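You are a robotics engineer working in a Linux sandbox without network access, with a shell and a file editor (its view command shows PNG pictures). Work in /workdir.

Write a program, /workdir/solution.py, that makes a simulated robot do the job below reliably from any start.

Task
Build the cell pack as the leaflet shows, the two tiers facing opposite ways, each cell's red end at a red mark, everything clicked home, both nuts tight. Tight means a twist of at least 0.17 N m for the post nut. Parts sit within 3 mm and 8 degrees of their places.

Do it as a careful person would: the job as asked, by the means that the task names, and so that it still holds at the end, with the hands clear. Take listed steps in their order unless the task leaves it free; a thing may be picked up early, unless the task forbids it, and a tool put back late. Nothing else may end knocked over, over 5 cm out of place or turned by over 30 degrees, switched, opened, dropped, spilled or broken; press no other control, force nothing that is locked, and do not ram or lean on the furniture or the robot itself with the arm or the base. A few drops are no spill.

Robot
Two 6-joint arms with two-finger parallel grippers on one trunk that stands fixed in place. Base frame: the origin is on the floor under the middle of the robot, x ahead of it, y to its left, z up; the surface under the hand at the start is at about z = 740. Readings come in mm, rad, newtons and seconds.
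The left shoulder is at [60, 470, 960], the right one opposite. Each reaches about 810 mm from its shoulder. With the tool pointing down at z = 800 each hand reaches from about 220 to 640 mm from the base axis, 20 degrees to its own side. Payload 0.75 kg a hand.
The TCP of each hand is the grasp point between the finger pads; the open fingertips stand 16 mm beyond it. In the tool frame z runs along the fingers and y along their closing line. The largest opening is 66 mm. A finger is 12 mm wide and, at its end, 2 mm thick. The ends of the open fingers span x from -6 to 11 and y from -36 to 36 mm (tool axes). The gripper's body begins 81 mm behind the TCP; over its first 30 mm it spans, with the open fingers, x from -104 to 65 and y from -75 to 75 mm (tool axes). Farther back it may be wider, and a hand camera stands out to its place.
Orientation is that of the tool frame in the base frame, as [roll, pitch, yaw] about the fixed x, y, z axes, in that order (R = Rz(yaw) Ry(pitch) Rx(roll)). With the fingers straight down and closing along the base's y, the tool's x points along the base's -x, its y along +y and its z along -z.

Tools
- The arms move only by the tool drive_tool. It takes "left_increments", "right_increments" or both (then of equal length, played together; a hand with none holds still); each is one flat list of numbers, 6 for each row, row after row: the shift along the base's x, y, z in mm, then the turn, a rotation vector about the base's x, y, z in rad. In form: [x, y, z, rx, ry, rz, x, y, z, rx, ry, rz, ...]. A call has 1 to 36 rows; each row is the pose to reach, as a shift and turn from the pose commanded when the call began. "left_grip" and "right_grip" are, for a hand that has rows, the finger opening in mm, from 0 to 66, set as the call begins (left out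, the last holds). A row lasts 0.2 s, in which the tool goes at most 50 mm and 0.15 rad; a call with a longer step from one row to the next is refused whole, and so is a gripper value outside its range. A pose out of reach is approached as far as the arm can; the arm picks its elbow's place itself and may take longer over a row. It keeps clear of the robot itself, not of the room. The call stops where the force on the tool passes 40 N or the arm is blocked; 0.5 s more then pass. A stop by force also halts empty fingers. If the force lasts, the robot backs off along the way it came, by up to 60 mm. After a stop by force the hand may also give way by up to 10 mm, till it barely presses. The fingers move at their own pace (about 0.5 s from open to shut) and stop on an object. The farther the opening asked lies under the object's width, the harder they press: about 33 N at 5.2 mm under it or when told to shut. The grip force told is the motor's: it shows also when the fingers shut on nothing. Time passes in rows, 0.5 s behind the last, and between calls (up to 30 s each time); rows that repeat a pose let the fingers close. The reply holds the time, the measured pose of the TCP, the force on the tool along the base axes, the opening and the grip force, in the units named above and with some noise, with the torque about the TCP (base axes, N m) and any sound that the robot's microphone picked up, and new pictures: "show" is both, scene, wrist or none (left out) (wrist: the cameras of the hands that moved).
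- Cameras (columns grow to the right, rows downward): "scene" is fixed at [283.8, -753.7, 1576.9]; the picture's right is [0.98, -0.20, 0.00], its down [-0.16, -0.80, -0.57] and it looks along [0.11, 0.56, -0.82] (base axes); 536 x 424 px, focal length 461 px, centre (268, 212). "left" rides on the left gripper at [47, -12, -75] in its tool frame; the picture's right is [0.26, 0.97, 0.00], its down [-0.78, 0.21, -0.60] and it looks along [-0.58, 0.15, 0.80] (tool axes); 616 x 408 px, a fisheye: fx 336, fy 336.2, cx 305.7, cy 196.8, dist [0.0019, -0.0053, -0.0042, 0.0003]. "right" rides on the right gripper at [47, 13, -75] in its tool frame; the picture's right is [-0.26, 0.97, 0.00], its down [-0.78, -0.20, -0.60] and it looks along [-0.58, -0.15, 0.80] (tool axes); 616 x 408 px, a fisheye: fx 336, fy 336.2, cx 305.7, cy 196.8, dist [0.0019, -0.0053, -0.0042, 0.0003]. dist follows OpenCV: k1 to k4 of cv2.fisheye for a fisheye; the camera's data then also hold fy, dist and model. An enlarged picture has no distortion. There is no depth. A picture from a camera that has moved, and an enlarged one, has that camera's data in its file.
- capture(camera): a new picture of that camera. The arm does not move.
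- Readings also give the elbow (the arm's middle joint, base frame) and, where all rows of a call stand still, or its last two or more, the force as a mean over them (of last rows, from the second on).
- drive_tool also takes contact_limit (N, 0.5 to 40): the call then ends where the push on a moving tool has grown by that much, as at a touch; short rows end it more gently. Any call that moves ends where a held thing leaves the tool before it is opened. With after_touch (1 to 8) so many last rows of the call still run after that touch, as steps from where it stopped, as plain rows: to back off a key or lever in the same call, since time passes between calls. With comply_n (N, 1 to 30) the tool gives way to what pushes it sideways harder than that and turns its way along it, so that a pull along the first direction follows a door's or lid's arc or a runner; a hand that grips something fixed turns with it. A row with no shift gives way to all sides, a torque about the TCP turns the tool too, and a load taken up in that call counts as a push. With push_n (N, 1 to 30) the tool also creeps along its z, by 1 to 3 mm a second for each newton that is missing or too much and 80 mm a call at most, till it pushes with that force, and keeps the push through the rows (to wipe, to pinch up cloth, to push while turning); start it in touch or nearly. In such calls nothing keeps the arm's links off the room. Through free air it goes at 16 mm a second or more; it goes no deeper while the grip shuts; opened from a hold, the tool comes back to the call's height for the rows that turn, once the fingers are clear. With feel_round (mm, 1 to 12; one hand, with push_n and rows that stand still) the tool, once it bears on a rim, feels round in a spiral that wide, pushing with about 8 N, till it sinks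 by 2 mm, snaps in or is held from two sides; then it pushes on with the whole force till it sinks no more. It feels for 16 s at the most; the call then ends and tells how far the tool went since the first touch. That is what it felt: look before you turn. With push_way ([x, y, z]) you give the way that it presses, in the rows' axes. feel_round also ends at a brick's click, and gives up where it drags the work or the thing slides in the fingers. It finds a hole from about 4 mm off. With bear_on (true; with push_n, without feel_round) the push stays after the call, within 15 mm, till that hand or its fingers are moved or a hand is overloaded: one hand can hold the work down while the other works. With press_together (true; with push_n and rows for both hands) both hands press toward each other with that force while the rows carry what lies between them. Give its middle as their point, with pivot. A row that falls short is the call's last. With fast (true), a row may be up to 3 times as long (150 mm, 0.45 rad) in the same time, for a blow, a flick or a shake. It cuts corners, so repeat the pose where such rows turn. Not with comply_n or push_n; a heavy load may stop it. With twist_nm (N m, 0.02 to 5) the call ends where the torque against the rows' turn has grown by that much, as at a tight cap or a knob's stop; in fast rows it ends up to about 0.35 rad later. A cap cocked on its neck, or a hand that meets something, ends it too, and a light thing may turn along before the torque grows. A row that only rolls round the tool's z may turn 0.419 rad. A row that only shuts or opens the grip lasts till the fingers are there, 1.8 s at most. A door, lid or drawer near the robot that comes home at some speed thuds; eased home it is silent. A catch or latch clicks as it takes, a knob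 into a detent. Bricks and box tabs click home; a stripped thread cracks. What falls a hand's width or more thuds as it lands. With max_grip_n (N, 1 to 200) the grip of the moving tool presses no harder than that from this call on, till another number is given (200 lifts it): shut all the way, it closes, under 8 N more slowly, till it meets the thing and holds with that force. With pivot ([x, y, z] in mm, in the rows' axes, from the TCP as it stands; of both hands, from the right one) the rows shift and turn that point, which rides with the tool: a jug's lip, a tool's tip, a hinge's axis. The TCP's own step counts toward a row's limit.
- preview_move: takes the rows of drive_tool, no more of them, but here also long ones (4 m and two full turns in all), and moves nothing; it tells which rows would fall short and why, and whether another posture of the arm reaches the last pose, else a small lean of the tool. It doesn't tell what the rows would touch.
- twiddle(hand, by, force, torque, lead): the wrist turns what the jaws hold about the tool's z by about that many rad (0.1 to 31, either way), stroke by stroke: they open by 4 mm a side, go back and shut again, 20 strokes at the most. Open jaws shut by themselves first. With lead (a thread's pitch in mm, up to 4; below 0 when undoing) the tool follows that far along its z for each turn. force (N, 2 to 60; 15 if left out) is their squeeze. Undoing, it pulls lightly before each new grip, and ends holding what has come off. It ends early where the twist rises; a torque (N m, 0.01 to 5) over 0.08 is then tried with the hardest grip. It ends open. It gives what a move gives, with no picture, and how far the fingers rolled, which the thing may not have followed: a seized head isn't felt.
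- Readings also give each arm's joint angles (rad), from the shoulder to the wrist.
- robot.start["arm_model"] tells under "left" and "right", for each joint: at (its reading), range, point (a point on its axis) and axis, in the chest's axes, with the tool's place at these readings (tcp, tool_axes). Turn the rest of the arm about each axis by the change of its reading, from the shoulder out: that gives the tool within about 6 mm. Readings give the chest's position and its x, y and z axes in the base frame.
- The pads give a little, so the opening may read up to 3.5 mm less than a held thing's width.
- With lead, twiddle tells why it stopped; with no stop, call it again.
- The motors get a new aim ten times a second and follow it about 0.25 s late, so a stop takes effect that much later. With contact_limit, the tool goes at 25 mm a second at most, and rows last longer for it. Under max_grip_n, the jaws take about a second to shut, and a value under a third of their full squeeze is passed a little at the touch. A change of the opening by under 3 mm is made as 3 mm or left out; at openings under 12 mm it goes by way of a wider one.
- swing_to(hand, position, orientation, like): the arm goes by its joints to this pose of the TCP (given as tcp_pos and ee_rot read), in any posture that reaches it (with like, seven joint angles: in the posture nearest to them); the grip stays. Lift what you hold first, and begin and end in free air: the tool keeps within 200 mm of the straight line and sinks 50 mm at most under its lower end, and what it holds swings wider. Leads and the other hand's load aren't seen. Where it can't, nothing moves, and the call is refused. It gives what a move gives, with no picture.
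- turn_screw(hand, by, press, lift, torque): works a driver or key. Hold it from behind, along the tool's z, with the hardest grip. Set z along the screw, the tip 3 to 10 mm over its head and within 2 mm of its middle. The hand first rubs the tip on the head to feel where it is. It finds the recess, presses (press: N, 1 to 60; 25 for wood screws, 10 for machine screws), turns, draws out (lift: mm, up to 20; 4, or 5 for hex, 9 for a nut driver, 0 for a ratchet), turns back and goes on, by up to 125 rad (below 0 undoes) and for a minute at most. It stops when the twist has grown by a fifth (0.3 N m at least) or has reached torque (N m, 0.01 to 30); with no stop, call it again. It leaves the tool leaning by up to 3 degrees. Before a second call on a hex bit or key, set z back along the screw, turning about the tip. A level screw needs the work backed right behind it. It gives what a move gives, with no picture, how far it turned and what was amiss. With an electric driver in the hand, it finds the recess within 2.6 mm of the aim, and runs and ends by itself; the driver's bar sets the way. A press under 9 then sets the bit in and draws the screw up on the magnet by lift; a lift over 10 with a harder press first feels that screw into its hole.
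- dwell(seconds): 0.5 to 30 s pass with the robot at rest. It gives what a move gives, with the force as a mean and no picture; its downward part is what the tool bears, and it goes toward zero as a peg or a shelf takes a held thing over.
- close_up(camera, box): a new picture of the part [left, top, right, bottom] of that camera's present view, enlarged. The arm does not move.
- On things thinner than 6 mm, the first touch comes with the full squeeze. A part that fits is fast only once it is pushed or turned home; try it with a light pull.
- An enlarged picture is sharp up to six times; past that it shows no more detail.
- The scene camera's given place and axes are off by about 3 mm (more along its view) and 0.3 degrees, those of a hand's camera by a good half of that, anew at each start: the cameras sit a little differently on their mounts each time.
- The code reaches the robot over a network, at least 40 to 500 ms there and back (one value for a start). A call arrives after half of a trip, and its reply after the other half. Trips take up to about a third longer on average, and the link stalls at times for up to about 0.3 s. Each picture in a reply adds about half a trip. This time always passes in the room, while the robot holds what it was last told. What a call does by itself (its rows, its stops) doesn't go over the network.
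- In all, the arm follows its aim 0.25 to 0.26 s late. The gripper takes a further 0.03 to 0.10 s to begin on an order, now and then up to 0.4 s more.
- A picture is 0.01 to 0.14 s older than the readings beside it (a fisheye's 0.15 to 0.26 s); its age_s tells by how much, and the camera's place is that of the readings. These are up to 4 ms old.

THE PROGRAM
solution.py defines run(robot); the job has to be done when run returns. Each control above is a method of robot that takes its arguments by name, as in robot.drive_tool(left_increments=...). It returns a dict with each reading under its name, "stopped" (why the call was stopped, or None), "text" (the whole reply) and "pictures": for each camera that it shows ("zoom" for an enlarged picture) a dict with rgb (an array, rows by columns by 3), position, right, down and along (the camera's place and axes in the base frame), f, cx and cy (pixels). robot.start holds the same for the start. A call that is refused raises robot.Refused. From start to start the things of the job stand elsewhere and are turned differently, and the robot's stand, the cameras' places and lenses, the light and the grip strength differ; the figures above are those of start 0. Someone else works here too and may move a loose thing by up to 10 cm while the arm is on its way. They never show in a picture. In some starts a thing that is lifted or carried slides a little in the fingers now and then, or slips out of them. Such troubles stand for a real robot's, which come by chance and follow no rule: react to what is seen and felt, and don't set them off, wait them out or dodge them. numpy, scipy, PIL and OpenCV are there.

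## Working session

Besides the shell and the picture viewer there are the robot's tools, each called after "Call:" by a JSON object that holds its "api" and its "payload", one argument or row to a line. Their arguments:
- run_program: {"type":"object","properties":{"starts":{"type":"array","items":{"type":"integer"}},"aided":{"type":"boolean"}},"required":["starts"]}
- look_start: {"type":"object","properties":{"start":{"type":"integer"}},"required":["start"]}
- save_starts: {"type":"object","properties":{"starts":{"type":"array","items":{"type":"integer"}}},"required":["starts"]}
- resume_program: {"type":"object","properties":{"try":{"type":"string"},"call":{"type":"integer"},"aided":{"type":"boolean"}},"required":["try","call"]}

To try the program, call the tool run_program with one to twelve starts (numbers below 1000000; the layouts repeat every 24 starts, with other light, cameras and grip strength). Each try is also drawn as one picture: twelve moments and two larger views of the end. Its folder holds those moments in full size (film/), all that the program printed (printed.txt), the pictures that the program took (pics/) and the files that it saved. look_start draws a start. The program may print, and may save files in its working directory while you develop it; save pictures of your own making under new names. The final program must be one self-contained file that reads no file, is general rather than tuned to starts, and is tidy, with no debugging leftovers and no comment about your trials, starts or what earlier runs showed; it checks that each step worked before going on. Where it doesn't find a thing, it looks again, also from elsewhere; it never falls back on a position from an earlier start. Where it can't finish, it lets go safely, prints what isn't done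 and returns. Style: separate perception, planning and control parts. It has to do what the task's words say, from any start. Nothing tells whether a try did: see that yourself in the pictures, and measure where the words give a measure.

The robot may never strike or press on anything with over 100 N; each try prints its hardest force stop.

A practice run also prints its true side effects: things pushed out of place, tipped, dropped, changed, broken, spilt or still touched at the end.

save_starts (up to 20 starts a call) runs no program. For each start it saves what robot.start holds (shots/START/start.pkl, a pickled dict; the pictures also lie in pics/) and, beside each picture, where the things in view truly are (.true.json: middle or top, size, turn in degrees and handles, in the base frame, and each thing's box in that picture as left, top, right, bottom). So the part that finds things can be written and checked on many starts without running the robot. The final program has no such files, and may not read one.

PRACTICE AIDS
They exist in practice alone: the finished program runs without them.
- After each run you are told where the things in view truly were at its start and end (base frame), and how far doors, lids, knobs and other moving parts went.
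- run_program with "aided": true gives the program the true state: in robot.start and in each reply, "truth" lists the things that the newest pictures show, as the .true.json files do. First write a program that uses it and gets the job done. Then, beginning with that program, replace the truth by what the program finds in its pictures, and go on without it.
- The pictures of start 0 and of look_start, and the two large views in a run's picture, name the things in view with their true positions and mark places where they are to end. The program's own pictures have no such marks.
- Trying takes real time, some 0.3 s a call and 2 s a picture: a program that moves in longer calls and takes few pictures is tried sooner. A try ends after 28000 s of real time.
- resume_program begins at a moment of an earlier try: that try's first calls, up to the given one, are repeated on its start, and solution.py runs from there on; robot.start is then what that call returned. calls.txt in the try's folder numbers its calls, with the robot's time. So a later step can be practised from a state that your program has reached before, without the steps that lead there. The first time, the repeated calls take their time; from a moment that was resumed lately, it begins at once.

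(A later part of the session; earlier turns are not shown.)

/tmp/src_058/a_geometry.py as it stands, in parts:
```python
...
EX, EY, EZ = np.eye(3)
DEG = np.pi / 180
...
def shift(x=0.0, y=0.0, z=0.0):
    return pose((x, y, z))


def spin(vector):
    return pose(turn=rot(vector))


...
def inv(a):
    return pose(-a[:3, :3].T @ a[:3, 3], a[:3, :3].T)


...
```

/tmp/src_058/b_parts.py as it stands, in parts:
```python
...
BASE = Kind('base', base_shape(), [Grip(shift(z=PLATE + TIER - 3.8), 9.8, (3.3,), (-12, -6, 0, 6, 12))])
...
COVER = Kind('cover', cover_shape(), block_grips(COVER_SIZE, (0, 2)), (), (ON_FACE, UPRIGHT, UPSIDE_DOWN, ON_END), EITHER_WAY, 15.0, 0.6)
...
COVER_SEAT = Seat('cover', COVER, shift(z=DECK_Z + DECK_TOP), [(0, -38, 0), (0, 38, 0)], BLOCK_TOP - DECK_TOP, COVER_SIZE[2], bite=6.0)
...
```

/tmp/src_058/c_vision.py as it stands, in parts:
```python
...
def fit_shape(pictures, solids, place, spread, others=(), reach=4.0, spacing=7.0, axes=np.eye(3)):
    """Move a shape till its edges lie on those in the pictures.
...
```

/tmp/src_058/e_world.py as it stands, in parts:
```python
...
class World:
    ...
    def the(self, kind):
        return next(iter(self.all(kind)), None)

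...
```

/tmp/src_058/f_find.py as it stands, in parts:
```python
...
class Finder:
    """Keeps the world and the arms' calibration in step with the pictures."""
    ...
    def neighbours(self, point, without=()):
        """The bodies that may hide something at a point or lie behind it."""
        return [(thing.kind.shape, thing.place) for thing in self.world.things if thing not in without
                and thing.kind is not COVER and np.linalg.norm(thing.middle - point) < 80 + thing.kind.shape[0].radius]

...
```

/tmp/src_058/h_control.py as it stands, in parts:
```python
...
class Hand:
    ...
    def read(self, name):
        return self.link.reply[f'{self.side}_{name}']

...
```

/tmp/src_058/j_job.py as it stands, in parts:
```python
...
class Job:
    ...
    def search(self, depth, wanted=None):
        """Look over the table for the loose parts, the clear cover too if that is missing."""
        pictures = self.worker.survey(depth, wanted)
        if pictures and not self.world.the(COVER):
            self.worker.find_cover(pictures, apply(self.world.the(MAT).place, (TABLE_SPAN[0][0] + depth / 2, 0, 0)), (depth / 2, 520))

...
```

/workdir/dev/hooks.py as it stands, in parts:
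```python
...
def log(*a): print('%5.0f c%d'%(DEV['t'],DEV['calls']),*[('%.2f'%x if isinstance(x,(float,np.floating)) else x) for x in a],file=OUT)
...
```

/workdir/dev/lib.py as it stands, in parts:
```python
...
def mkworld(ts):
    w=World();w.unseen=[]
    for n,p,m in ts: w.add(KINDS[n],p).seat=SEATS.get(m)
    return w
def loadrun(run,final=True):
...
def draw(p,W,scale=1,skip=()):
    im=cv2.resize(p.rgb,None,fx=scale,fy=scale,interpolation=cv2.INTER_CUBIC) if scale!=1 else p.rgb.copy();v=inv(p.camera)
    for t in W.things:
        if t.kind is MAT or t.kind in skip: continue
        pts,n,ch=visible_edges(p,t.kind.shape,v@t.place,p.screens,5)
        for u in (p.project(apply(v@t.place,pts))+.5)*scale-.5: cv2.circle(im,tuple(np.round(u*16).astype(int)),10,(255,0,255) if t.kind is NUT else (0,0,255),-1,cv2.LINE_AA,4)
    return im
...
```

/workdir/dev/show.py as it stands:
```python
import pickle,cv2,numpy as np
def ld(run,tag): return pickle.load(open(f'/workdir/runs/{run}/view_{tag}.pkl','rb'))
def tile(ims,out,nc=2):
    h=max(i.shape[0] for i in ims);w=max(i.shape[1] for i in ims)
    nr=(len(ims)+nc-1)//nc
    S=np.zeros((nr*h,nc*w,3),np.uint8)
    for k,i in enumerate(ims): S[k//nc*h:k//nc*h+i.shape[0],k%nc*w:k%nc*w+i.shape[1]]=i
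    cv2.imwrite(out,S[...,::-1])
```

```bash
cd /workdir; cat dev/lib.py; cat dev/hooks.py; grep -l "seated cover" runs/05[0-9]*/log.txt runs/04[5-9]*/log.txt | while read f; do echo $f; grep -h "seated cover" $f | cut -c1-100; done
```

```text
import sys,glob;sys.path.insert(0,'/workdir/dev')
from show import *
for f in sorted(glob.glob('/workdir/src/*.py')): exec(compile(open(f).read(),f,'exec'))
np.set_printoptions(precision=2,suppress=True,linewidth=160)
_s=open('/workdir/dev/fitmodel.py').read();exec(_s[_s.index('def overlay'):])
def repic(d,arm=None,gap=66):
    p=Picture.__new__(Picture);p.__dict__.update(d);p._channels=None;p.screens=[(finger_shape(gap),inv(arm.mount()))] if arm else []
    return p
def load_x1(run):
    LOG,SAVE,E,P=pickle.load(open(f'/workdir/runs/{run}/x1.pkl','rb'));A={};pics=[]
    for s in E: A[s]=Arm(s,E[s][1]);A[s].errors=E[s][0]
    for s,q,g,d in SAVE:
        if s in A: p=repic(d,A[s],g);p.camera=A[s].true_pose(p.q)@A[s].mount();pics.append(p)
    return A,pics,P
def topview(pics,frame,xs,ys,z,step):
    X,Y=np.meshgrid(np.arange(xs[1],xs[0],-step),np.arange(ys[1],ys[0],-step),indexing='ij');W=apply(frame,np.stack([X,Y,0*X+z],-1))
    out=np.zeros(X.shape+(3,),np.uint8);best=np.zeros(X.shape)
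    for p in pics:
        px=p.pixels(W);d=p.camera[:3,3]-W;r=np.linalg.norm(d,axis=-1);sc=(d[...,2]/r)**4/r*p.clear(px)*p.focal[0]
        m=sc>best;out[m]=p.sample(px,p.rgb)[m];best[m]=sc[m]
    for x in range(int(np.ceil(xs[0]/50))*50,int(xs[1]),50): cv2.putText(out,str(x),(0,int((xs[1]-x)/step)+4),0,.4,(255,0,255));out[int((xs[1]-x)/step),::6]=(255,0,255)
    for y in range(int(np.ceil(ys[0]/50))*50,int(ys[1]),50): cv2.putText(out,str(y),(int((ys[1]-y)/step),10),0,.4,(255,0,255));out[::6,min(int((ys[1]-y)/step),out.shape[1]-1)]=(255,0,255)
    return out
KINDS={k.name:k for k in (MAT,BASE,HOLDER,DECK,CELL,NUT,YELLOW_FUSE,GREEN_FUSE,PLUG,COVER)}
SEATS={s.name:s for s in LEAFLET}
def mkworld(ts):
    w=World();w.unseen=[]
    for n,p,m in ts: w.add(KINDS[n],p).seat=SEATS.get(m)
    return w
def loadrun(run,final=True):
    run=sorted(glob.glob(f'/workdir/runs/{run}*'))[0];D=pickle.load(open(run+'/dev.pkl','rb'));A={};pics=[]
    for s,(e,g) in D['arms'].items(): A[s]=Arm(s,g);A[s].errors=e
    F=[f for f in sorted(glob.glob(run+'/pics/*.png'),key=lambda f:int(f.split('/')[-1].split('_')[0])) if '/000_' not in f]
    for k,d in enumerate(D['pics']):
        p=HandPicture.__new__(HandPicture);p.__dict__.update(d);p._channels=None
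        if final: p.arm=A[d['side']]
        else: p.arm=Arm(d['side'],d['given']);p.arm.errors=d['errors']
        p.rgb=cv2.imdecode(d['png'],1) if 'png' in d else cv2.imread(F[k])[...,::-1].copy()
        p.recalibrate();pics.append(p)
    return A,pics,mkworld(D['world'])
def truth_of(run,when='start'):
    pass
def draw(p,W,scale=1,skip=()):
    im=cv2.resize(p.rgb,None,fx=scale,fy=scale,interpolation=cv2.INTER_CUBIC) if scale!=1 else p.rgb.copy();v=inv(p.camera)
    for t in W.things:
        if t.kind is MAT or t.kind in skip: continue
        pts,n,ch=visible_edges(p,t.kind.shape,v@t.place,p.screens,5)
        for u in (p.project(apply(v@t.place,pts))+.5)*scale-.5: cv2.circle(im,tuple(np.round(u*16).astype(int)),10,(255,0,255) if t.kind is NUT else (0,0,255),-1,cv2.LINE_AA,4)
    return im
def desc(t): return '%s(%.0f %.0f %.0f y%.0f e%.0f)'%(t.kind.name[:4],*t.middle,heading(t.place[:,0 if t.kind in(CELL,NUT,BASE,HOLDER,DECK,MAT) else 1])/DEG,t.evidence)
import pickle,time,traceback,sys
np.set_printoptions(precision=2,suppress=True,linewidth=200)
OUT=open('log.txt','w',buffering=1);PICS=[];DEV={'calls':0,'t':0}
def log(*a): print('%5.0f c%d'%(DEV['t'],DEV['calls']),*[('%.2f'%x if isinstance(x,(float,np.floating)) else x) for x in a],file=OUT)
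def hook(owner,name):
    def deco(f):
        old=getattr(owner,name);setattr(owner,name,lambda *a,**k:f(old,*a,**k))
    return deco
def six(a,b): return between(a,b)*[1,1,1,57.3,57.3,57.3]
@hook(Link,'call')
def _(old,self,tool,**k):
    self.reply['stopped']=None;r=old(self,tool,**k);DEV['calls']+=1;DEV['t']=r['t']
    if r['stopped']: log('STOPPED',tool,r['stopped'][:110])
    return r
@hook(Hand,'picture')
def _(old,self):
    c=DEV['calls'];p=keep(old,self)
    if DEV['calls']>c+1: log('  unsteady',DEV['calls']-c)
    return p
@hook(Hand,'close_up')
def _(old,*a): return keep(old,*a)
def keep(old,self,*a,**k):
    p=old(self,*a,**k);p.number=DEV['calls']
    d={k:v for k,v in p.__dict__.items() if k not in('screens','_channels','arm','rgb')};d.update(png=cv2.imencode('.png',p.rgb)[1],side=self.side,errors=self.arm.errors.copy(),given=self.arm.given_mount.copy())
    if 'W' in DEV: d['world']=[(t.kind.name,t.place.copy(),t.seat and t.seat.name) for t in DEV['W'].world.things]
    PICS.append(d);return p
@hook(Finder,'sight')
def _(old,self,picture,thing,*a,**k):
    b=thing.place;r=old(self,picture,thing,*a,**k);f=DEV.get('fit')
    log('sight',picture.arm.side[0],thing.kind.name,'FAIL' if r is None else '%.2f %d innov %s'%(f.share,f.count,six(b,f.place)));return r
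@hook(Finder,'fit_level')
def _(old,*a,**k): DEV['fit']=old(*a,**k);return DEV['fit']
def dump(w):
    pickle.dump(dict(trace=TRACE,pics=PICS,arms={s:(h.arm.errors,h.arm.given_mount) for s,h in w.hands.items()},world=[(t.kind.name,t.place,t.seat and t.seat.name) for t in w.world.things]),open('dev.pkl','wb'))

import base64,zlib
KINDS={k.name:k for k in (MAT,BASE,HOLDER,DECK,CELL,NUT,YELLOW_FUSE,GREEN_FUSE,PLUG,COVER)}
SEATS={s.name:s for s in LEAFLET}
def desc(t): return '%s(%.0f %.0f %.0f y%.0f e%.0f)'%(t.kind.name[:4],*t.middle,heading(t.place[:,0 if t.kind in(CELL,NUT,BASE,HOLDER,DECK,MAT) else 1])/DEG,t.evidence)
CKS={}
def checkpoint(job,name):
    w=job.worker;T=w.world.things
    d=dict(calls=DEV['calls'],reply={k:np.array(v).tolist() for k,v in w.link.reply.items() if k not in('pictures','truth','arm_model','text')},parked=[h.side for h in w.parked],
      things=[(t.kind.name,{**t.__dict__,'kind':None,'seat':t.seat and t.seat.name,'landmark':None}) for t in T],
      hands={s:dict({k:v for k,v in h.__dict__.items() if k not in('link','arm','lens','held','plan','lost')},held=h.held and T.index(h.held),arm=(h.arm.given_mount,h.arm.errors),lens={**h.lens.__dict__,'rgb':None}) for s,h in w.hands.items()})
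    CKS[name]=d;pickle.dump(CKS,open('ck.pkl','wb'));log('== checkpoint',name)
def restore(robot):
    d=pickle.loads(base64.b64decode(RESUME));w=Worker.__new__(Worker);w.link=Link(robot);w.link.reply={**d['reply'],**w.link.reply};w.world=World();w.world.unseen=[];w.hands={}
    for n,t in d['things']: x=w.world.add(KINDS[n],None);x.__dict__.update(t,kind=KINDS[n],seat=t['seat'] and SEATS[t['seat']])
    for s,v in d['hands'].items():
        h=w.hands[s]=Hand.__new__(Hand);h.__dict__.update(v,sure=True,plan=None,lost=[],link=w.link,arm=Arm(s,v['arm'][0]),lens=Picture.__new__(Picture),held=v['held'] and w.world.things[v['held']]);h.arm.errors=v['arm'][1];h.lens.__dict__.update(v['lens'])
    w.arms=[h.arm for h in w.hands.values()];w.finder=Finder(w.world,w.arms);w.parked={w.hands[s] for s in d['parked']};DEV['calls']=d['calls']
    j=Job.__new__(Job);j.worker,j.world,j.arms=w,w.world,[h.arm for h in w.hands.values()];w.sweeps=0;return j
def tilt(t): return np.arccos(np.clip(-t[2,2],-1,1))/DEG
@hook(Link,'call')
def _(old,self,tool,**k):
    r=old(self,tool,**k);x=[l for l in r.get('text','').split('\n') if l and not l.startswith(('t:','left','right','chest','stops so','stopped in'))]
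    if x and tool!='close_up' and 'show' not in k: log('  text',x)
    return r
@hook(Worker,'approach')
def _(old,self,thing,plan):
    b=thing.place;log('approach',plan.arm.side[0],desc(thing),'cost',plan.cost,'tilts %.0f %.0f'%(tilt(b@plan.pick_twin@plan.grasp),tilt(plan.goal@plan.put_twin@plan.grasp)),'w',plan.width,plan.opening,'to',plan.seat.name if plan.seat else plan.goal[:3,3])
    r=old(self,thing,plan);log('  seen',six(b,thing.place),'ok' if r is not None else 'REPLAN');return r
@hook(Worker,'grasp')
def _(old,self,hand,thing,plan,tool):
    try: old(self,hand,thing,plan,tool)
    finally: log('  grasp miss',six(tool,hand.tool),'gap',hand.gap,hand.read('grip_force'))
@hook(Finder,'fit_held')
def _(old,self,p,thing,*a):
    f=old(self,p,thing,*a);R=np.kron(np.eye(2),p.tool[:3,:3].T);log('  held',f.share,f.count,R@six(thing.place,f.place));return f
@hook(Finder,'track_pack')
def _(old,self,p,*a):
    b=self.world.the(BASE).place;r=old(self,p,*a);n=self.world.the(BASE).place;log('  pack',r,six(b,n),n[:3,3]);return r
@hook(Hand,'align')
def _(old,self,goal,pts,*a):
    c=DEV['calls'];b=self.miss(self.on_arc(goal,pts),pts)[0];r=old(self,goal,pts,*a);log('  align %.2f -> %.2f in %d, above %.1f'%(b,r,DEV['calls']-c,self.miss(goal,pts)[1]));return r
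@hook(Hand,'sink')
def _(old,self,depth,pts):
    b=self.tool;r=old(self,depth,pts);log('  sink',depth,apply(self.tool,pts).mean(0)-apply(b,pts).mean(0),'F',self.read('force'));return r
@hook(Hand,'press')
def _(old,self,goal,pt,forces,*a):
    b=self.tool;c=DEV['calls'];old(self,goal,pt,forces,*a);log('  press',forces[min(DEV['calls']-c-2,len(forces)-1)],apply(self.tool,pt)-apply(goal,pt),'from',apply(b,pt)-apply(goal,pt),'tilt%.0f'%tilt(goal),TRACE[-2][4][:3].round())
@hook(Worker,'release')
def _(old,self,hand,*a):
    t=hand.held;old(self,hand,*a);log('  released',desc(t),'in pack',six(np.eye(4),inv(self.world.the(BASE).place)@t.place),'gap',hand.gap)
def truth(w,*names):
    T=w.link.reply.get('truth',[]);b=[t for t in T if t['name']=='pack base']
    return ['%s %s y%s t%s z%s'%(t['name'][-6:],t['centre'][:2],t['yaw'],t['tilt'],t['foot_top_z']) for t in T if 'cell' not in t['name'][-6:] and (not b or np.linalg.norm(np.subtract(t['centre'],b[0]['centre']))<115)]
@hook(Finder,'open_side')
def _(old,*a): r=old(*a);log('  open side',r);return r
@hook(Finder,'measure')
def _(old,self,p,t): f=old(self,p,t);log('  measure',t.kind.name,f.share,f.count,six(t.place,f.place));return f
def weigh(hand):
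    q0=hand.q;band=STICKING+LOADED_FRICTION*hand.arm.loads(q0);b=q0+DROOP*hand.arm.loads(q0);out=[]
    for s in (1,-1,1,-1):
        amp=(band+0.03)*s*np.array([1,-1,1,1,1,1])
        hand.command(list(np.linspace(hand.aim,b+amp,8)[1:])+[b+amp]*2);q=hand.q
        out.append(hand.aim-q-DROOP*hand.arm.loads(q))
    out=np.array(out);pt=apply(hand.load,hand.held.kind.shape[0].middle) if hand.held else TIP
    log('  weigh',hand.held and hand.held.kind.name,'mid',out.mean(0)*1000,'half',(out[::2].mean(0)-out[1::2].mean(0))*500,'per N',hand.arm.rates(q0,[pt])[0,:,2]/STIFFNESS)
    hand.follow([q0])
TRACE=[]
@hook(Hand,'command')
def _(old,self,*a,**k):
    r=old(self,*a,**k);TRACE.append((DEV['calls'],self.side,self.aim.copy(),self.q,np.r_[self.read('force'),self.read('wrist_torque')],self.held and self.held.kind.name,np.array(a[0])));return r
@hook(Finder,'fit_seated')
def _(old,self,p,t,*a): f,at=old(self,p,t,*a);log('  seated',t.kind.name,f.share,f.count,six(np.eye(4),at));return f,at
@hook(Worker,'enter')
def _(old,self,hand,seat,offset,feeling):
    r=old(self,hand,seat,offset,feeling);log('  enter',seat.name,offset,r[:,2],'aside %.1f'%np.linalg.norm(r[:,:2],axis=1).max(),'' if seat.admits(r) else '!!');return r
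@hook(Worker,'shove')
def _(old,self,t): d=desc(t);r=old(self,t);log('!! shoved',d,r,*[desc(x) for x in self.world.loose(t.kind)][-2:]);return r
_plan_shove=plan_shove
def plan_shove(*a):
    p=_plan_shove(*a)
    if p: log('!! shove',p.arm.side[0],p.step,'gap',p.gap,'tilt%.0f'%tilt(p.tool),apply(p.tool,TIP))
    return p
@hook(Worker,'tighten')
def _(old,*a): r=old(*a);log('  twist',r,'idle',a[-1]);return r
@hook(Failed,'__init__')
def _(old,self,m): old(self,m);log('FAILED',m)
for _n in ('clarify','look_for','relocate'):
    hook(Worker,_n)(lambda old,self,t,n=_n:(log('!!',n,desc(t)),old(self,t))[1])
@hook(Worker,'survey')
def _(old,self,*a): log('!! survey 0',a[0]);r=old(self,*a);log('  surveyed',len(r),len(self.world.things));return r
@hook(Finder,'search_cover')
def _(old,*a): r=old(*a);log('  covers',['%.2f(%.0f %.0f %.0f)'%(s,*apply(p,COVER.shape[0].middle)) for s,p in r[:4]]);return r
@hook(Hand,'let_go')
def _(old,self): log('  let go',self.held.kind.name,self.gap);return old(self)
@hook(Hand,'feel')
def _(old,self): b=self.tool;old(self);log('  !feel',six(b,self.tool))
@hook(Worker,'deepen_hold')
def _(old,self,hand):
    b=apply(inv(hand.load),TIP);old(self,hand);log('  !deepened',b,'->',apply(inv(hand.load),TIP),'gap',hand.gap)
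runs/051_start100/log.txt
 1819 c1142   seated cover 0.25 55 [-0.   -0.    0.16  0.18 -0.   -0.03]
 1825 c1147   seated cover 0.40 73 [-0.12  0.09 12.01 -0.26 -0.53 -0.2 ]
 1834 c1152   seated cover 0.25 46 [ 0.    0.   -0.36 -0.16  0.02  0.04]
runs/051_start117/log.txt
 1884 c1125   seated cover 0.54 79 [ 0.03  0.01  5.74 -0.48  0.01  0.07]
runs/058_start128/log.txt
 2903 c1640   seated cover 0.60 105 [ 0.04  0.01  1.57 -0.12 -0.05  0.02]
 2924 c1655   seated cover 0.50 71 [ 0.02  0.01  1.08 -0.15  0.03  0.02]
 2930 c1660   seated cover 0.31 63 [-0.05 -0.01  9.73 -0.15 -0.32  0.03]
 2938 c1665   seated cover 0.50 69 [ 0.08  0.02 11.77 -0.27  0.02  0.05]
runs/045_start40/log.txt
 2534 c1562   seated cover 0.55 79 [ 0.03 -0.03  6.08 -0.18  0.05  0.04]
 2541 c1567   seated cover 0.21 26 [-0.01 -0.01  0.16 -0.05 -0.07  0.08]
 2549 c1572   seated cover 0.13 27 [ 0.01 -0.01 -0.18  0.12  0.08 -0.03]
runs/047_start63/log.txt
 2506 c1307   seated cover 0.34 74 [ 0.01  0.    1.2   0.03  0.02 -0.01]
 2516 c1313   seated cover 0.25 51 [ 0.03 -0.01  7.6   0.11  0.14 -0.04]
 2526 c1318   seated cover 0.40 81 [ 0.02  0.01  1.27 -0.05  0.02  0.02]
```

```bash
cd /workdir; cat > dev/cr.py <<'E'
exec(open('/workdir/dev/lib.py').read())
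ims=[]
for run,ns in (('058_start128',(1640,1655,1660,1665)),('051_start100',(1142,1147,1152)),('051_start117',(1125,)),('045_start40',(1562,1567,1572)),('047_start63',(1307,1313,1318))):
    A,pics,W=loadrun(run,False)
    for n in ns:
        p=[p for p in pics if p.number==n][0];w=mkworld(p.world);F=Finder(w,list(A.values()));t=w.the(COVER)
        home=w.the(BASE).place@COVER_SEAT.home;others=F.neighbours(t.middle,[t]);out=[]
        hyps=[shift(z=z) for z in (0,2.5,7,14)]+[shift(y=s*2,z=7)@spin(EX*-s*10*DEG) for s in (1,-1)]
        fits=[fit_shape([p],COVER.shape,home@h,[0.3,1.5 if k>3 else .3,2,0.02,0.02,0.01],others,2.5,5) for k,h in enumerate(hyps)]
        print(run,n,' | '.join('%.2f %3d z%.1f'%(f.share,f.count,(inv(home)@f.place)[2,3]) for f in fits))
        b=max(fits,key=lambda f:f.share);t.place=b.place;w.things=[t]
        ims.append(cv2.resize(draw(p,w),(340,340),interpolation=cv2.INTER_AREA))
while len(ims)%4: ims.append(ims[0]*0)
cv2.imwrite('v/a.png',np.vstack([np.hstack(ims[k:k+4]) for k in range(0,len(ims),4)])[...,::-1])
E
python3 dev/cr.py
```

```text
058_start128 1640 0.60 105 z1.5 | 0.60 104 z1.6 | 0.10  19 z7.0 | 0.03   7 z13.9 | 0.70 117 z7.3 | 0.09  14 z6.9
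058_start128 1655 0.50  71 z1.0 | 0.50  72 z1.2 | 0.09  17 z7.0 | 0.08  25 z15.5 | 0.63 116 z6.7 | 0.12  20 z7.5
058_start128 1660 0.22  43 z0.8 | 0.24  42 z2.9 | 0.21  41 z6.2 | 0.16  29 z14.1 | 0.73 126 z7.8 | 0.16  24 z6.2
058_start128 1665 0.22  30 z-0.8 | 0.28  60 z2.1 | 0.07  16 z6.6 | 0.51  70 z11.9 | 0.46 103 z6.0 | 0.13  25 z6.8
051_start100 1142 0.26  56 z0.2 | 0.44  94 z2.2 | 0.16  33 z7.0 | 0.46  58 z12.9 | 0.84 133 z6.9 | 0.11  19 z6.7
051_start100 1147 0.42  74 z2.0 | 0.37  67 z2.6 | 0.34  61 z6.5 | 0.43  77 z12.3 | 0.81 101 z6.6 | 0.14  27 z7.2
051_start100 1152 0.24  44 z-0.3 | 0.46 100 z3.0 | 0.25  54 z6.5 | 0.10  23 z11.6 | 0.47 103 z6.9 | 0.22  41 z7.5
051_start117 1125 0.25  35 z-0.8 | 0.25  49 z2.9 | 0.55  80 z5.8 | 0.12  33 z15.2 | 0.31  53 z4.9 | 0.11  18 z6.9
045_start40 1562 0.11  20 z-0.1 | 0.11  21 z3.3 | 0.54  77 z6.1 | 0.13  38 z15.6 | 0.05  10 z6.1 | 0.05   8 z6.2
045_start40 1567 0.23  33 z0.1 | 0.20  35 z1.6 | 0.19  41 z7.8 | 0.10  21 z15.4 | 0.07  18 z6.8 | 0.08  10 z6.6
045_start40 1572 0.14  28 z-0.1 | 0.14  29 z2.5 | 0.08  15 z6.8 | 0.14  29 z15.9 | 0.11  22 z6.9 | 0.07  16 z6.6
047_start63 1307 0.29  62 z1.0 | 0.38  83 z1.5 | 0.10  20 z7.0 | 0.11  22 z15.0 | 0.47  85 z6.6 | 0.12  22 z6.7
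047_start63 1313 0.15  31 z0.7 | 0.28  56 z3.1 | 0.25  51 z7.6 | 0.13  25 z14.1 | 0.63  74 z5.2 | 0.17  29 z6.4
047_start63 1318 0.39  80 z1.2 | 0.37  77 z1.5 | 0.21  43 z7.4 | 0.12  26 z14.9 | 0.54 103 z4.8 | 0.17  37 z7.2
```

View /workdir/v/a.png

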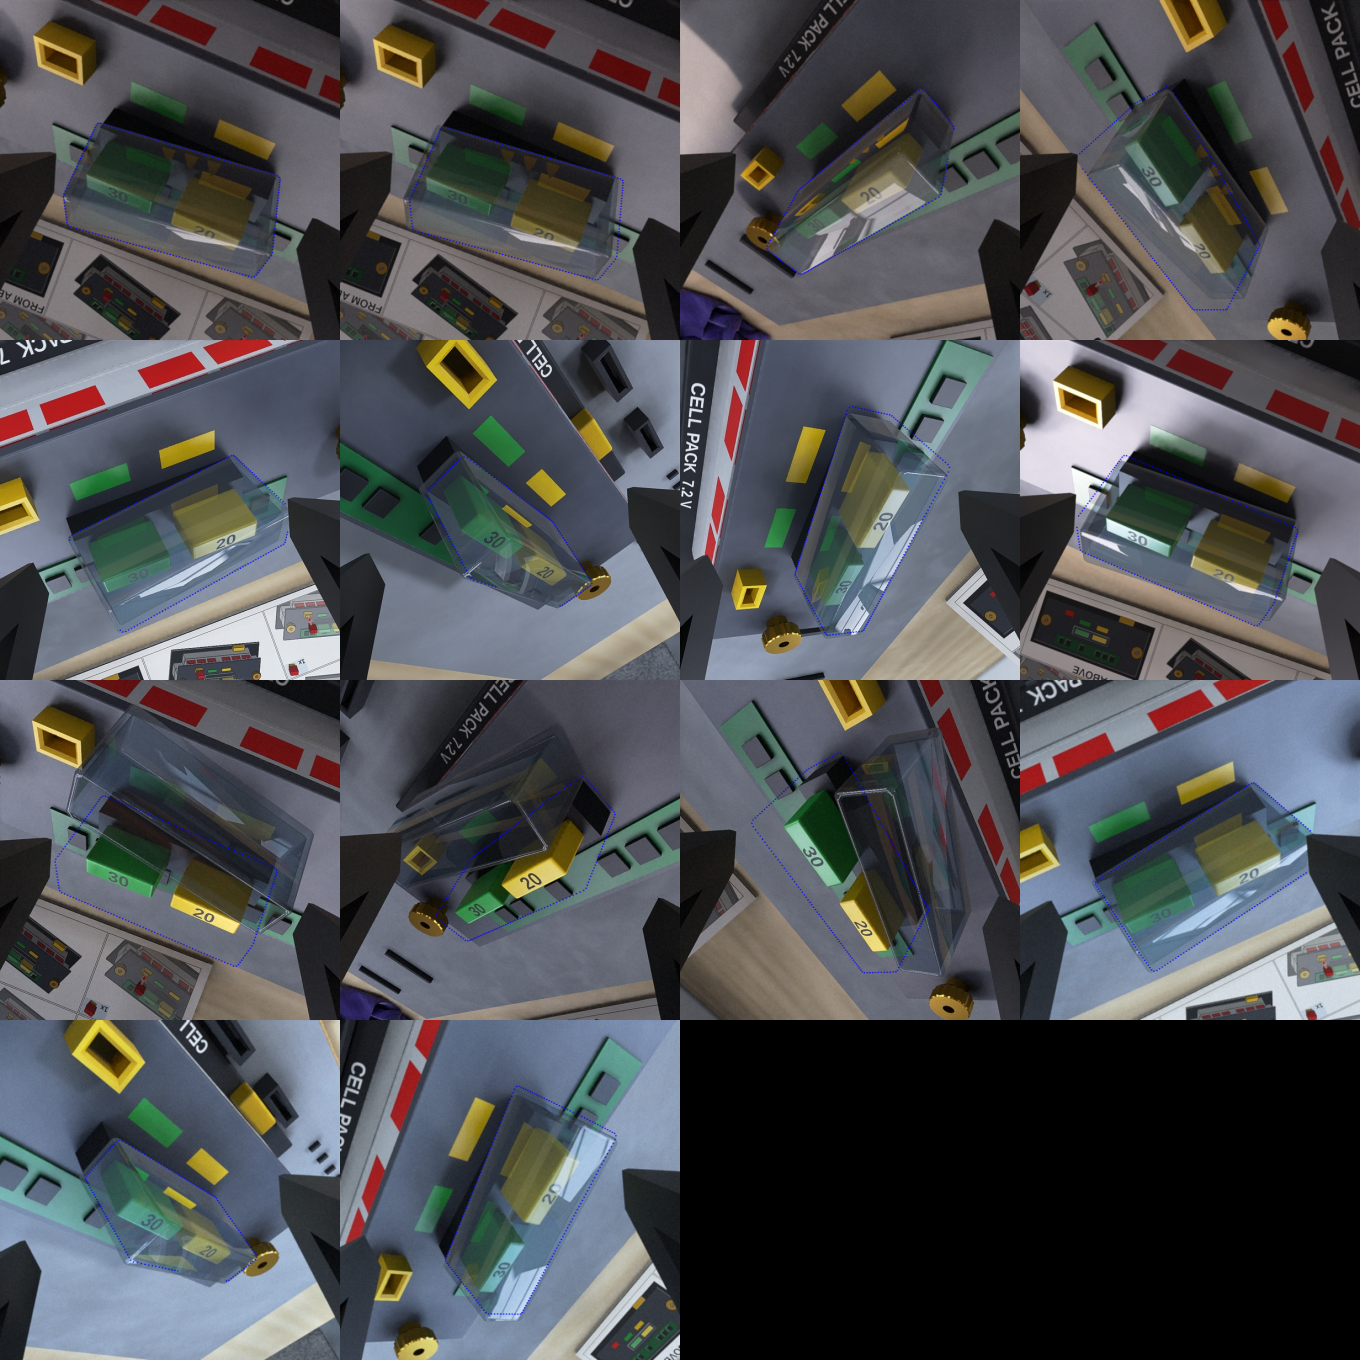

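```bash
cd /workdir; cat > dev/rel.py <<'E'
import re,glob,sys,numpy as np
np.set_printoptions(precision=2,suppress=True,linewidth=200)
R={}
for f in sorted(sum([glob.glob('/workdir/runs/%s_start*/log.txt'%a) for a in sys.argv[1:]],[])):
    side=to=None;sink=None
    for l in open(f):
        m=re.search(r'approach (.) .* to (.*)',l)
        if m: side,to=m.group(1),m.group(2).strip();sinks=[]
        m=re.search(r' sink \S+ \[(.*?)\]',l)
        if m and to: sinks.append(np.array(m.group(1).split(),float))
        m=re.search(r'released .* in pack \[(.*?)\]',l)
        if m and to in('cover','yellow fuse','green fuse','plug'):
            v=np.array(m.group(1).split(),float);R.setdefault((to,side),[]).append(v[:3])
            if to=='cover': print(f.split('/')[3],side,v,sinks[-1] if sinks else '')
for k,v in sorted(R.items()): print(k,len(v),np.median(v,0),1.48*np.median(np.abs(v-np.median(v,0)),0))
E
python3 dev/rel.py '04[7-9]' '05[0-8]'
```

```text
047_start51 l [-0.73 -0.26 57.84 -0.51  0.23  0.11] [-0.39  0.12 -2.77]
047_start52 r [-0.39  2.   57.52 -0.58  0.04  0.81] [ -1.63  -1.9  -11.41]
047_start53 r [-0.45 -1.62 61.8   0.2   0.19  0.41] [ -2.05  -1.26 -12.05]
047_start55 l [ 0.55  0.22 59.51  0.43 -1.51 -0.3 ] [ 0.54 -0.51 -1.91]
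047_start56 l [ 0.52 -1.27 60.65  3.1  -0.32 -0.88] [-1.01  0.41 -8.48]
047_start58 l [ 0.16  0.02 56.67  0.03 -0.29  0.14] [ 0.14 -0.27 -0.78]
047_start61 l [-0.28  1.35 60.63  0.15 -2.1   0.1 ] [ -1.71   1.65 -13.3 ]
047_start62 l [ 0.42 -0.57 59.71  0.14 -1.61 -0.47] [-1.32  0.31 -9.66]
047_start63 r [ 0.41  0.7  62.06 -0.16 -0.17 -0.47] [-1.67 -1.05 -6.26]
047_start63 l [-0.16  0.64 58.57  0.02 -0.77  0.38] [0.11 0.02 0.05]
047_start64 r [ 0.31 -0.34 60.26  0.7   0.01 -0.05] [ -1.22  -1.33 -10.52]
047_start67 r [ 0.23 -1.08 57.72 -0.6   0.06 -0.07] [-0.63 -1.09 -9.46]
050_start72 r [-0.96 -0.56 59.82  0.82 -0.22  0.42] [ -1.77  -1.7  -12.93]
050_start73 l [ 1.06 -0.41 58.46 -1.17 -1.18  0.23] [-0.06  0.15  0.12]
050_start74 r [-0.34  0.08 60.18 -0.7   0.05  0.31] [ -1.21  -1.05 -10.27]
050_start77 r [ 0.44  0.93 60.07  0.33  0.04 -0.22] [ -1.37  -1.71 -12.3 ]
050_start78 r [-0.21  0.54 60.1  -0.52  1.03 -0.14] [-1.6  -1.33 -9.51]
050_start81 r [-0.51 -0.61 58.31 -1.72 -0.46  1.13] [-1.22 -1.24 -8.95]
050_start83 r [ 0.07 -0.14 60.64  0.12 -0.13 -0.12] [ 0.22  0.47 -0.26]
050_start84 r [-0.93  0.8  58.83  0.91 -0.66  0.2 ] [-0.52  0.1  -5.08]
050_start87 l [ 0.06 -0.3  61.15 -0.33 -0.04  0.12] [-0.39  1.   -7.27]
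050_start89 l [-0.6   0.83 59.96  0.86  0.87 -0.07] [-0.66  1.36 -9.12]
050_start90 l [ 0.3  -1.26 60.12 -1.1  -0.01 -0.29] [-0.17  0.23 -7.43]
051_start100 l [-0.21  0.98 61.36 -1.43 -1.1  -1.16] [-0.03  0.45 -7.01]
051_start100 r [ 0.01  0.16 61.56 -0.71  0.   -0.37] [ -1.31  -1.74 -11.26]
051_start103 r [-0.43 -0.91 61.22 -0.03 -2.06 -0.08] [ 0.07  0.17 -2.85]
051_start107 r [ 0.45  1.05 57.97 -1.87 -1.79  0.11] [-0.57  0.35 -4.76]
051_start109 r [-178.5   -44.47   -9.44   -0.6    -0.35 -177.9 ] [-0.52 -0.88 -3.79]
051_start109 r [ 0.58  0.24 61.77  0.15 -0.18 -0.36] [ 0.45  1.25 -0.27]
051_start111 l [ 0.46 -0.82 60.02 -0.44 -0.52  0.27] [-0.42  0.26 -5.45]
051_start116 l [-0.31 -0.45 62.18 -0.55 -0.09 -0.  ] [ -1.5    1.09 -11.31]
051_start117 l [-0.45  0.96 60.75 -1.56 -0.19 -0.92] [ 0.64 -0.23 -2.41]
051_start118 r [ 1.23  3.5  63.75 -1.7  -0.5  -0.2 ] [ -0.91  -0.63 -10.78]
051_start119 l [ 1.   -0.97 60.19 -0.63 -0.6   0.18] [-0.08  0.34 -5.31]
051_start99 l [-1.03 -0.24 59.02  0.5   0.71 -0.39] [ -1.58   0.89 -10.17]
058_start120 r [ 0.73  0.75 61.34  0.44 -0.59  0.07] [0.32 0.31 0.09]
058_start121 l [-0.24  0.44 60.38 -0.96 -0.32 -0.9 ] [-0.91  1.19 -6.71]
058_start122 r [-0.22  0.54 61.15 -2.84  0.15  0.9 ] [-0.54 -0.88 -9.73]
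058_start123 l [-0.91 -0.34 59.25  0.2   0.69  0.33] [-1.45  0.33 -6.64]
058_start124 r [ 0.5  -2.43 57.71 -2.17  0.11 -0.02] [ 0.27  0.77 -1.29]
058_start125 r [-0.05 -0.23 61.33  1.59 -0.02  0.08] [-1.02 -1.38 -7.78]
058_start126 l [-0.4   0.02 58.89  0.55  0.3  -0.01] [-0.32  0.11 -5.32]
058_start128 l [-1.58 -3.14 60.89 -3.21 -0.05 -0.52] [-2.43 -0.68 -9.51]
058_start129 l [ 0.52 -0.53 59.8  -0.42 -1.48 -0.74] [-0.72  0.1  -8.43]
058_start130 l [ 0.16 -0.25 60.56 -0.34 -0.55 -0.01] [ -1.12   1.27 -11.28]
058_start131 l [ 0.18 -0.57 56.42  2.39 -1.45 -1.35] [ -2.96   0.41 -13.7 ]
('cover', 'l') 24 [-0.05 -0.28 59.99] [0.64 0.59 1.11]
('cover', 'r') 22 [-0.02  0.12 60.22] [0.64 1.01 2.02]
('green fuse', 'l') 21 [ -0.3  -19.05  71.62] [0.71 0.3  0.67]
('green fuse', 'r') 27 [ -0.31 -18.99  71.3 ] [0.65 0.33 1.1 ]
('plug', 'l') 11 [-28.44 -56.03  68.5 ] [1.39 0.3  1.07]
('plug', 'r') 33 [-28.25 -56.05  69.19] [0.3  0.18 0.87]
('yellow fuse', 'l') 18 [-0.2  19.05 71.84] [0.23 0.29 0.2 ]
('yellow fuse', 'r') 28 [-0.02 18.88 71.66] [0.33 0.2  0.31]
```

```bash
cd /workdir; grep -n "to lower cell 6" runs/058_start127/log.txt | head; n=$(grep -n "to lower cell 6" runs/058_start127/log.txt | head -1 | cut -d: -f1); sed -n "$n,\$p" runs/058_start127/log.txt | cut -c1-170 | head -80; sed -n 245,265p src/g_plan.py
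```

```text
97:  561 c280 approach l cell(448 298 759 y-80 e42) cost 2.57 tilts 16 16 w 18.30 30.30 to lower cell 6
123:  673 c347 approach l cell(489 74 779 y-2 e93) cost 3.14 tilts 25 25 w 18.30 30.30 to lower cell 6
126:  682 c352 approach r cell(494 74 777 y-0 e93) cost 7.12 tilts 47 38 w 18.30 30.30 to lower cell 6
  561 c280 approach l cell(448 298 759 y-80 e42) cost 2.57 tilts 16 16 w 18.30 30.30 to lower cell 6
  576 c286   measure cell 0.98 258 [-0.05  0.07  0.34  0.19  0.91 -0.04]
  576 c286   seen [ 0.05  0.47  0.12  0.6   5.23 -0.33] ok
  582 c289   grasp miss [-0.18 -0.31 -0.65 -0.18  0.03 -0.09] gap 16.80 32.80
  599 c296   held 0.96 182 [ 0.06  0.03 -0.2   0.11  0.47 -0.44]
  600 c297   pack True [ 0.56  0.04  1.06 -0.08 -0.09 -0.02] [501.2    0.32 750.69]
  605 c301   align 2.75 -> 0.49 in 3, above 9.9
  607 c302   sink 16.91 [ -1.66   1.41 -10.98] F [1.0, -1.3, 7.5]
  610 c304   press 3 [-0.48  0.68 -0.55] from [ 0.37 -0.55  3.93] tilt15 [ 2. -4.  7.]
  612 c305   enter lower cell 6 [0. 0.] [12.73 12.9 ] aside 0.3 
  612 c305   let go cell 16.80
  613 c306   released cell(494 74 782 y-0 e93) in pack [-0.15 73.26 32.06 -0.05 -0.16  0.01] gap 21.90
  626 c313   pack True [-6.79  0.08 -0.48  0.15  0.14 -1.22] [494.41   0.4  750.22]
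  629 c315   align 1.54 -> 0.61 in 1, above 6.2
  631 c316   sink 8.22 [-2.24  1.33 -9.05] F [-4.9, 5.5, 2.3]
  640 c322 STOPPED drive_tool stopped in row 3 (left hand): the force on the tool passed its limit at 40 N (the readings are from after the 
  642 c323   press 31 [ 0.23 -1.66 11.51] from [-1.62  0.3   9.66] tilt22 [-3.  2.  1.]
  648 c329   pack True [ 0.44 -1.23  0.91 -0.17 -0.12 -0.1 ] [494.85  -0.83 751.13]
  648 c330   seated cell 0.35 66 [ 0.02  0.28  0.6  -0.04  0.09  0.13]
  655 c334   pack True [-0.82  0.6  -0.4   0.1  -0.01 -0.11] [494.02  -0.23 750.72]
  655 c335   seated cell 0.17 34 [ 0.04 -0.02 10.74  0.   -0.19 -0.05]
  663 c339   pack True [ 0.23  0.37 -0.37  0.01  0.06  0.17] [494.25   0.15 750.35]
  663 c340   seated cell 0.16 34 [ 0.01 -0.03 10.01  0.    0.01 -0.  ]
  663 c340 FAILED the cell does not sit in its place
  673 c347   unsteady 2
  673 c347   pack True [ 0.    0.31 -0.4   0.08  0.02  0.11] [494.25   0.46 749.95]
  673 c347 approach l cell(489 74 779 y-2 e93) cost 3.14 tilts 25 25 w 18.30 30.30 to lower cell 6
  682 c352   measure cell 0.95 224 [  4.66   0.3    0.33   0.35 -19.75   1.35]
  682 c352   seen [  4.66   0.3    0.33   0.35 -19.75   1.35] REPLAN
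  682 c352 approach r cell(494 74 777 y-0 e93) cost 7.12 tilts 47 38 w 18.30 30.30 to lower cell 6
  699 c359   measure cell 0.96 225 [-0.06 -0.09 -0.64  1.98  0.42  1.09]
  699 c359   seen [-0.4   0.32 -0.94  6.2   0.07  2.16] ok
  704 c362   grasp miss [ 0.17  1.2   1.26 -0.02 -0.15  0.44] gap 17.00 32.90
  712 c369   held 0.97 192 [-1.17  0.1   0.51  0.34 -0.73 -0.78]
  714 c370   pack True [-0.26 -0.36  0.07 -0.11  0.01 -0.21] [493.99   0.1  750.02]
  715 c371   align 1.01 -> 1.01 in 0, above 7.5
  717 c372   sink 14.45 [ -2.21  -2.87 -15.52] F [-8.2, -10.9, 2.8]
  718 c373   enter lower cell 6 [0. 0.] [11.19 11.22] aside 0.4 
  718 c373   let go cell 16.80
  720 c374   released cell(489 74 780 y-2 e91) in pack [-0.06 73.82 30.45 -0.07 -0.03 -0.13] gap 22.10
  722 c376 FAILED the fingertips cannot get at the cell
  735 c384   unsteady 2
  735 c384   pack True [-0.02  0.03 -0.49  0.18 -0.11  0.15] [493.98   0.13 749.53]
  735 c384 FAILED the fingertips cannot get at the cell
  742 c390   pack True [ 0.09  0.21  0.38  0.01 -0.03  0.02] [494.06   0.34 749.91]
  742 c390 FAILED the fingertips cannot get at the cell
  749 c396   pack True [-0.08  0.02 -0.36  0.03  0.06 -0.08] [493.98   0.36 749.54]
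  749 c396 FAILED the fingertips cannot get at the cell
  756 c402   pack True [-0.01  0.05  0.08 -0.07 -0.02  0.05] [493.97   0.41 749.63]
  756 c402 FAILED the fingertips cannot get at the cell
  766 c407 FAILED lower cell 6
            narrow, wide = swept_by_base(base.place, goal, 10), swept_by_base(base.place, goal, 20)
            in_way = [thing for thing, points in movable if (narrow if thing.kind is HOLDER else wide).distance(points).min() < 2]
            choices.append((len(in_way) + 40 * max(0.45 - slack, 0) ** 2 + 0.5 * ramp(spare, 5, 0) + abs(y) / 50, goal, in_way))
    return min(choices, key=lambda choice: choice[0])[1:] if choices else (None, [])


def over_nut(nut, yaw):
    """The tool's pose for turning a nut on its post."""
    return flat(*nut.place[:3, 3], yaw) @ pose((-1.2, 0, 5.5 + TIP[2]), rot(EX * np.pi))


def fingertip_poses(spot, yaws):
    """The tool's poses that have the fingertips' lowest corner at a spot, closing along its y turned by one of some yaws."""
    tools = []
    for yaw, lean in product(yaws, LEANS):
        turn = rot(EZ * yaw) @ rot(EY * lean) @ DOWN
        corner = TIP + 5 * EX * np.sign(-turn[2, 0]) * (abs(lean) > 0.01)
        tools.append(spot @ pose(-turn @ corner, turn))
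    return np.array(tools)
```

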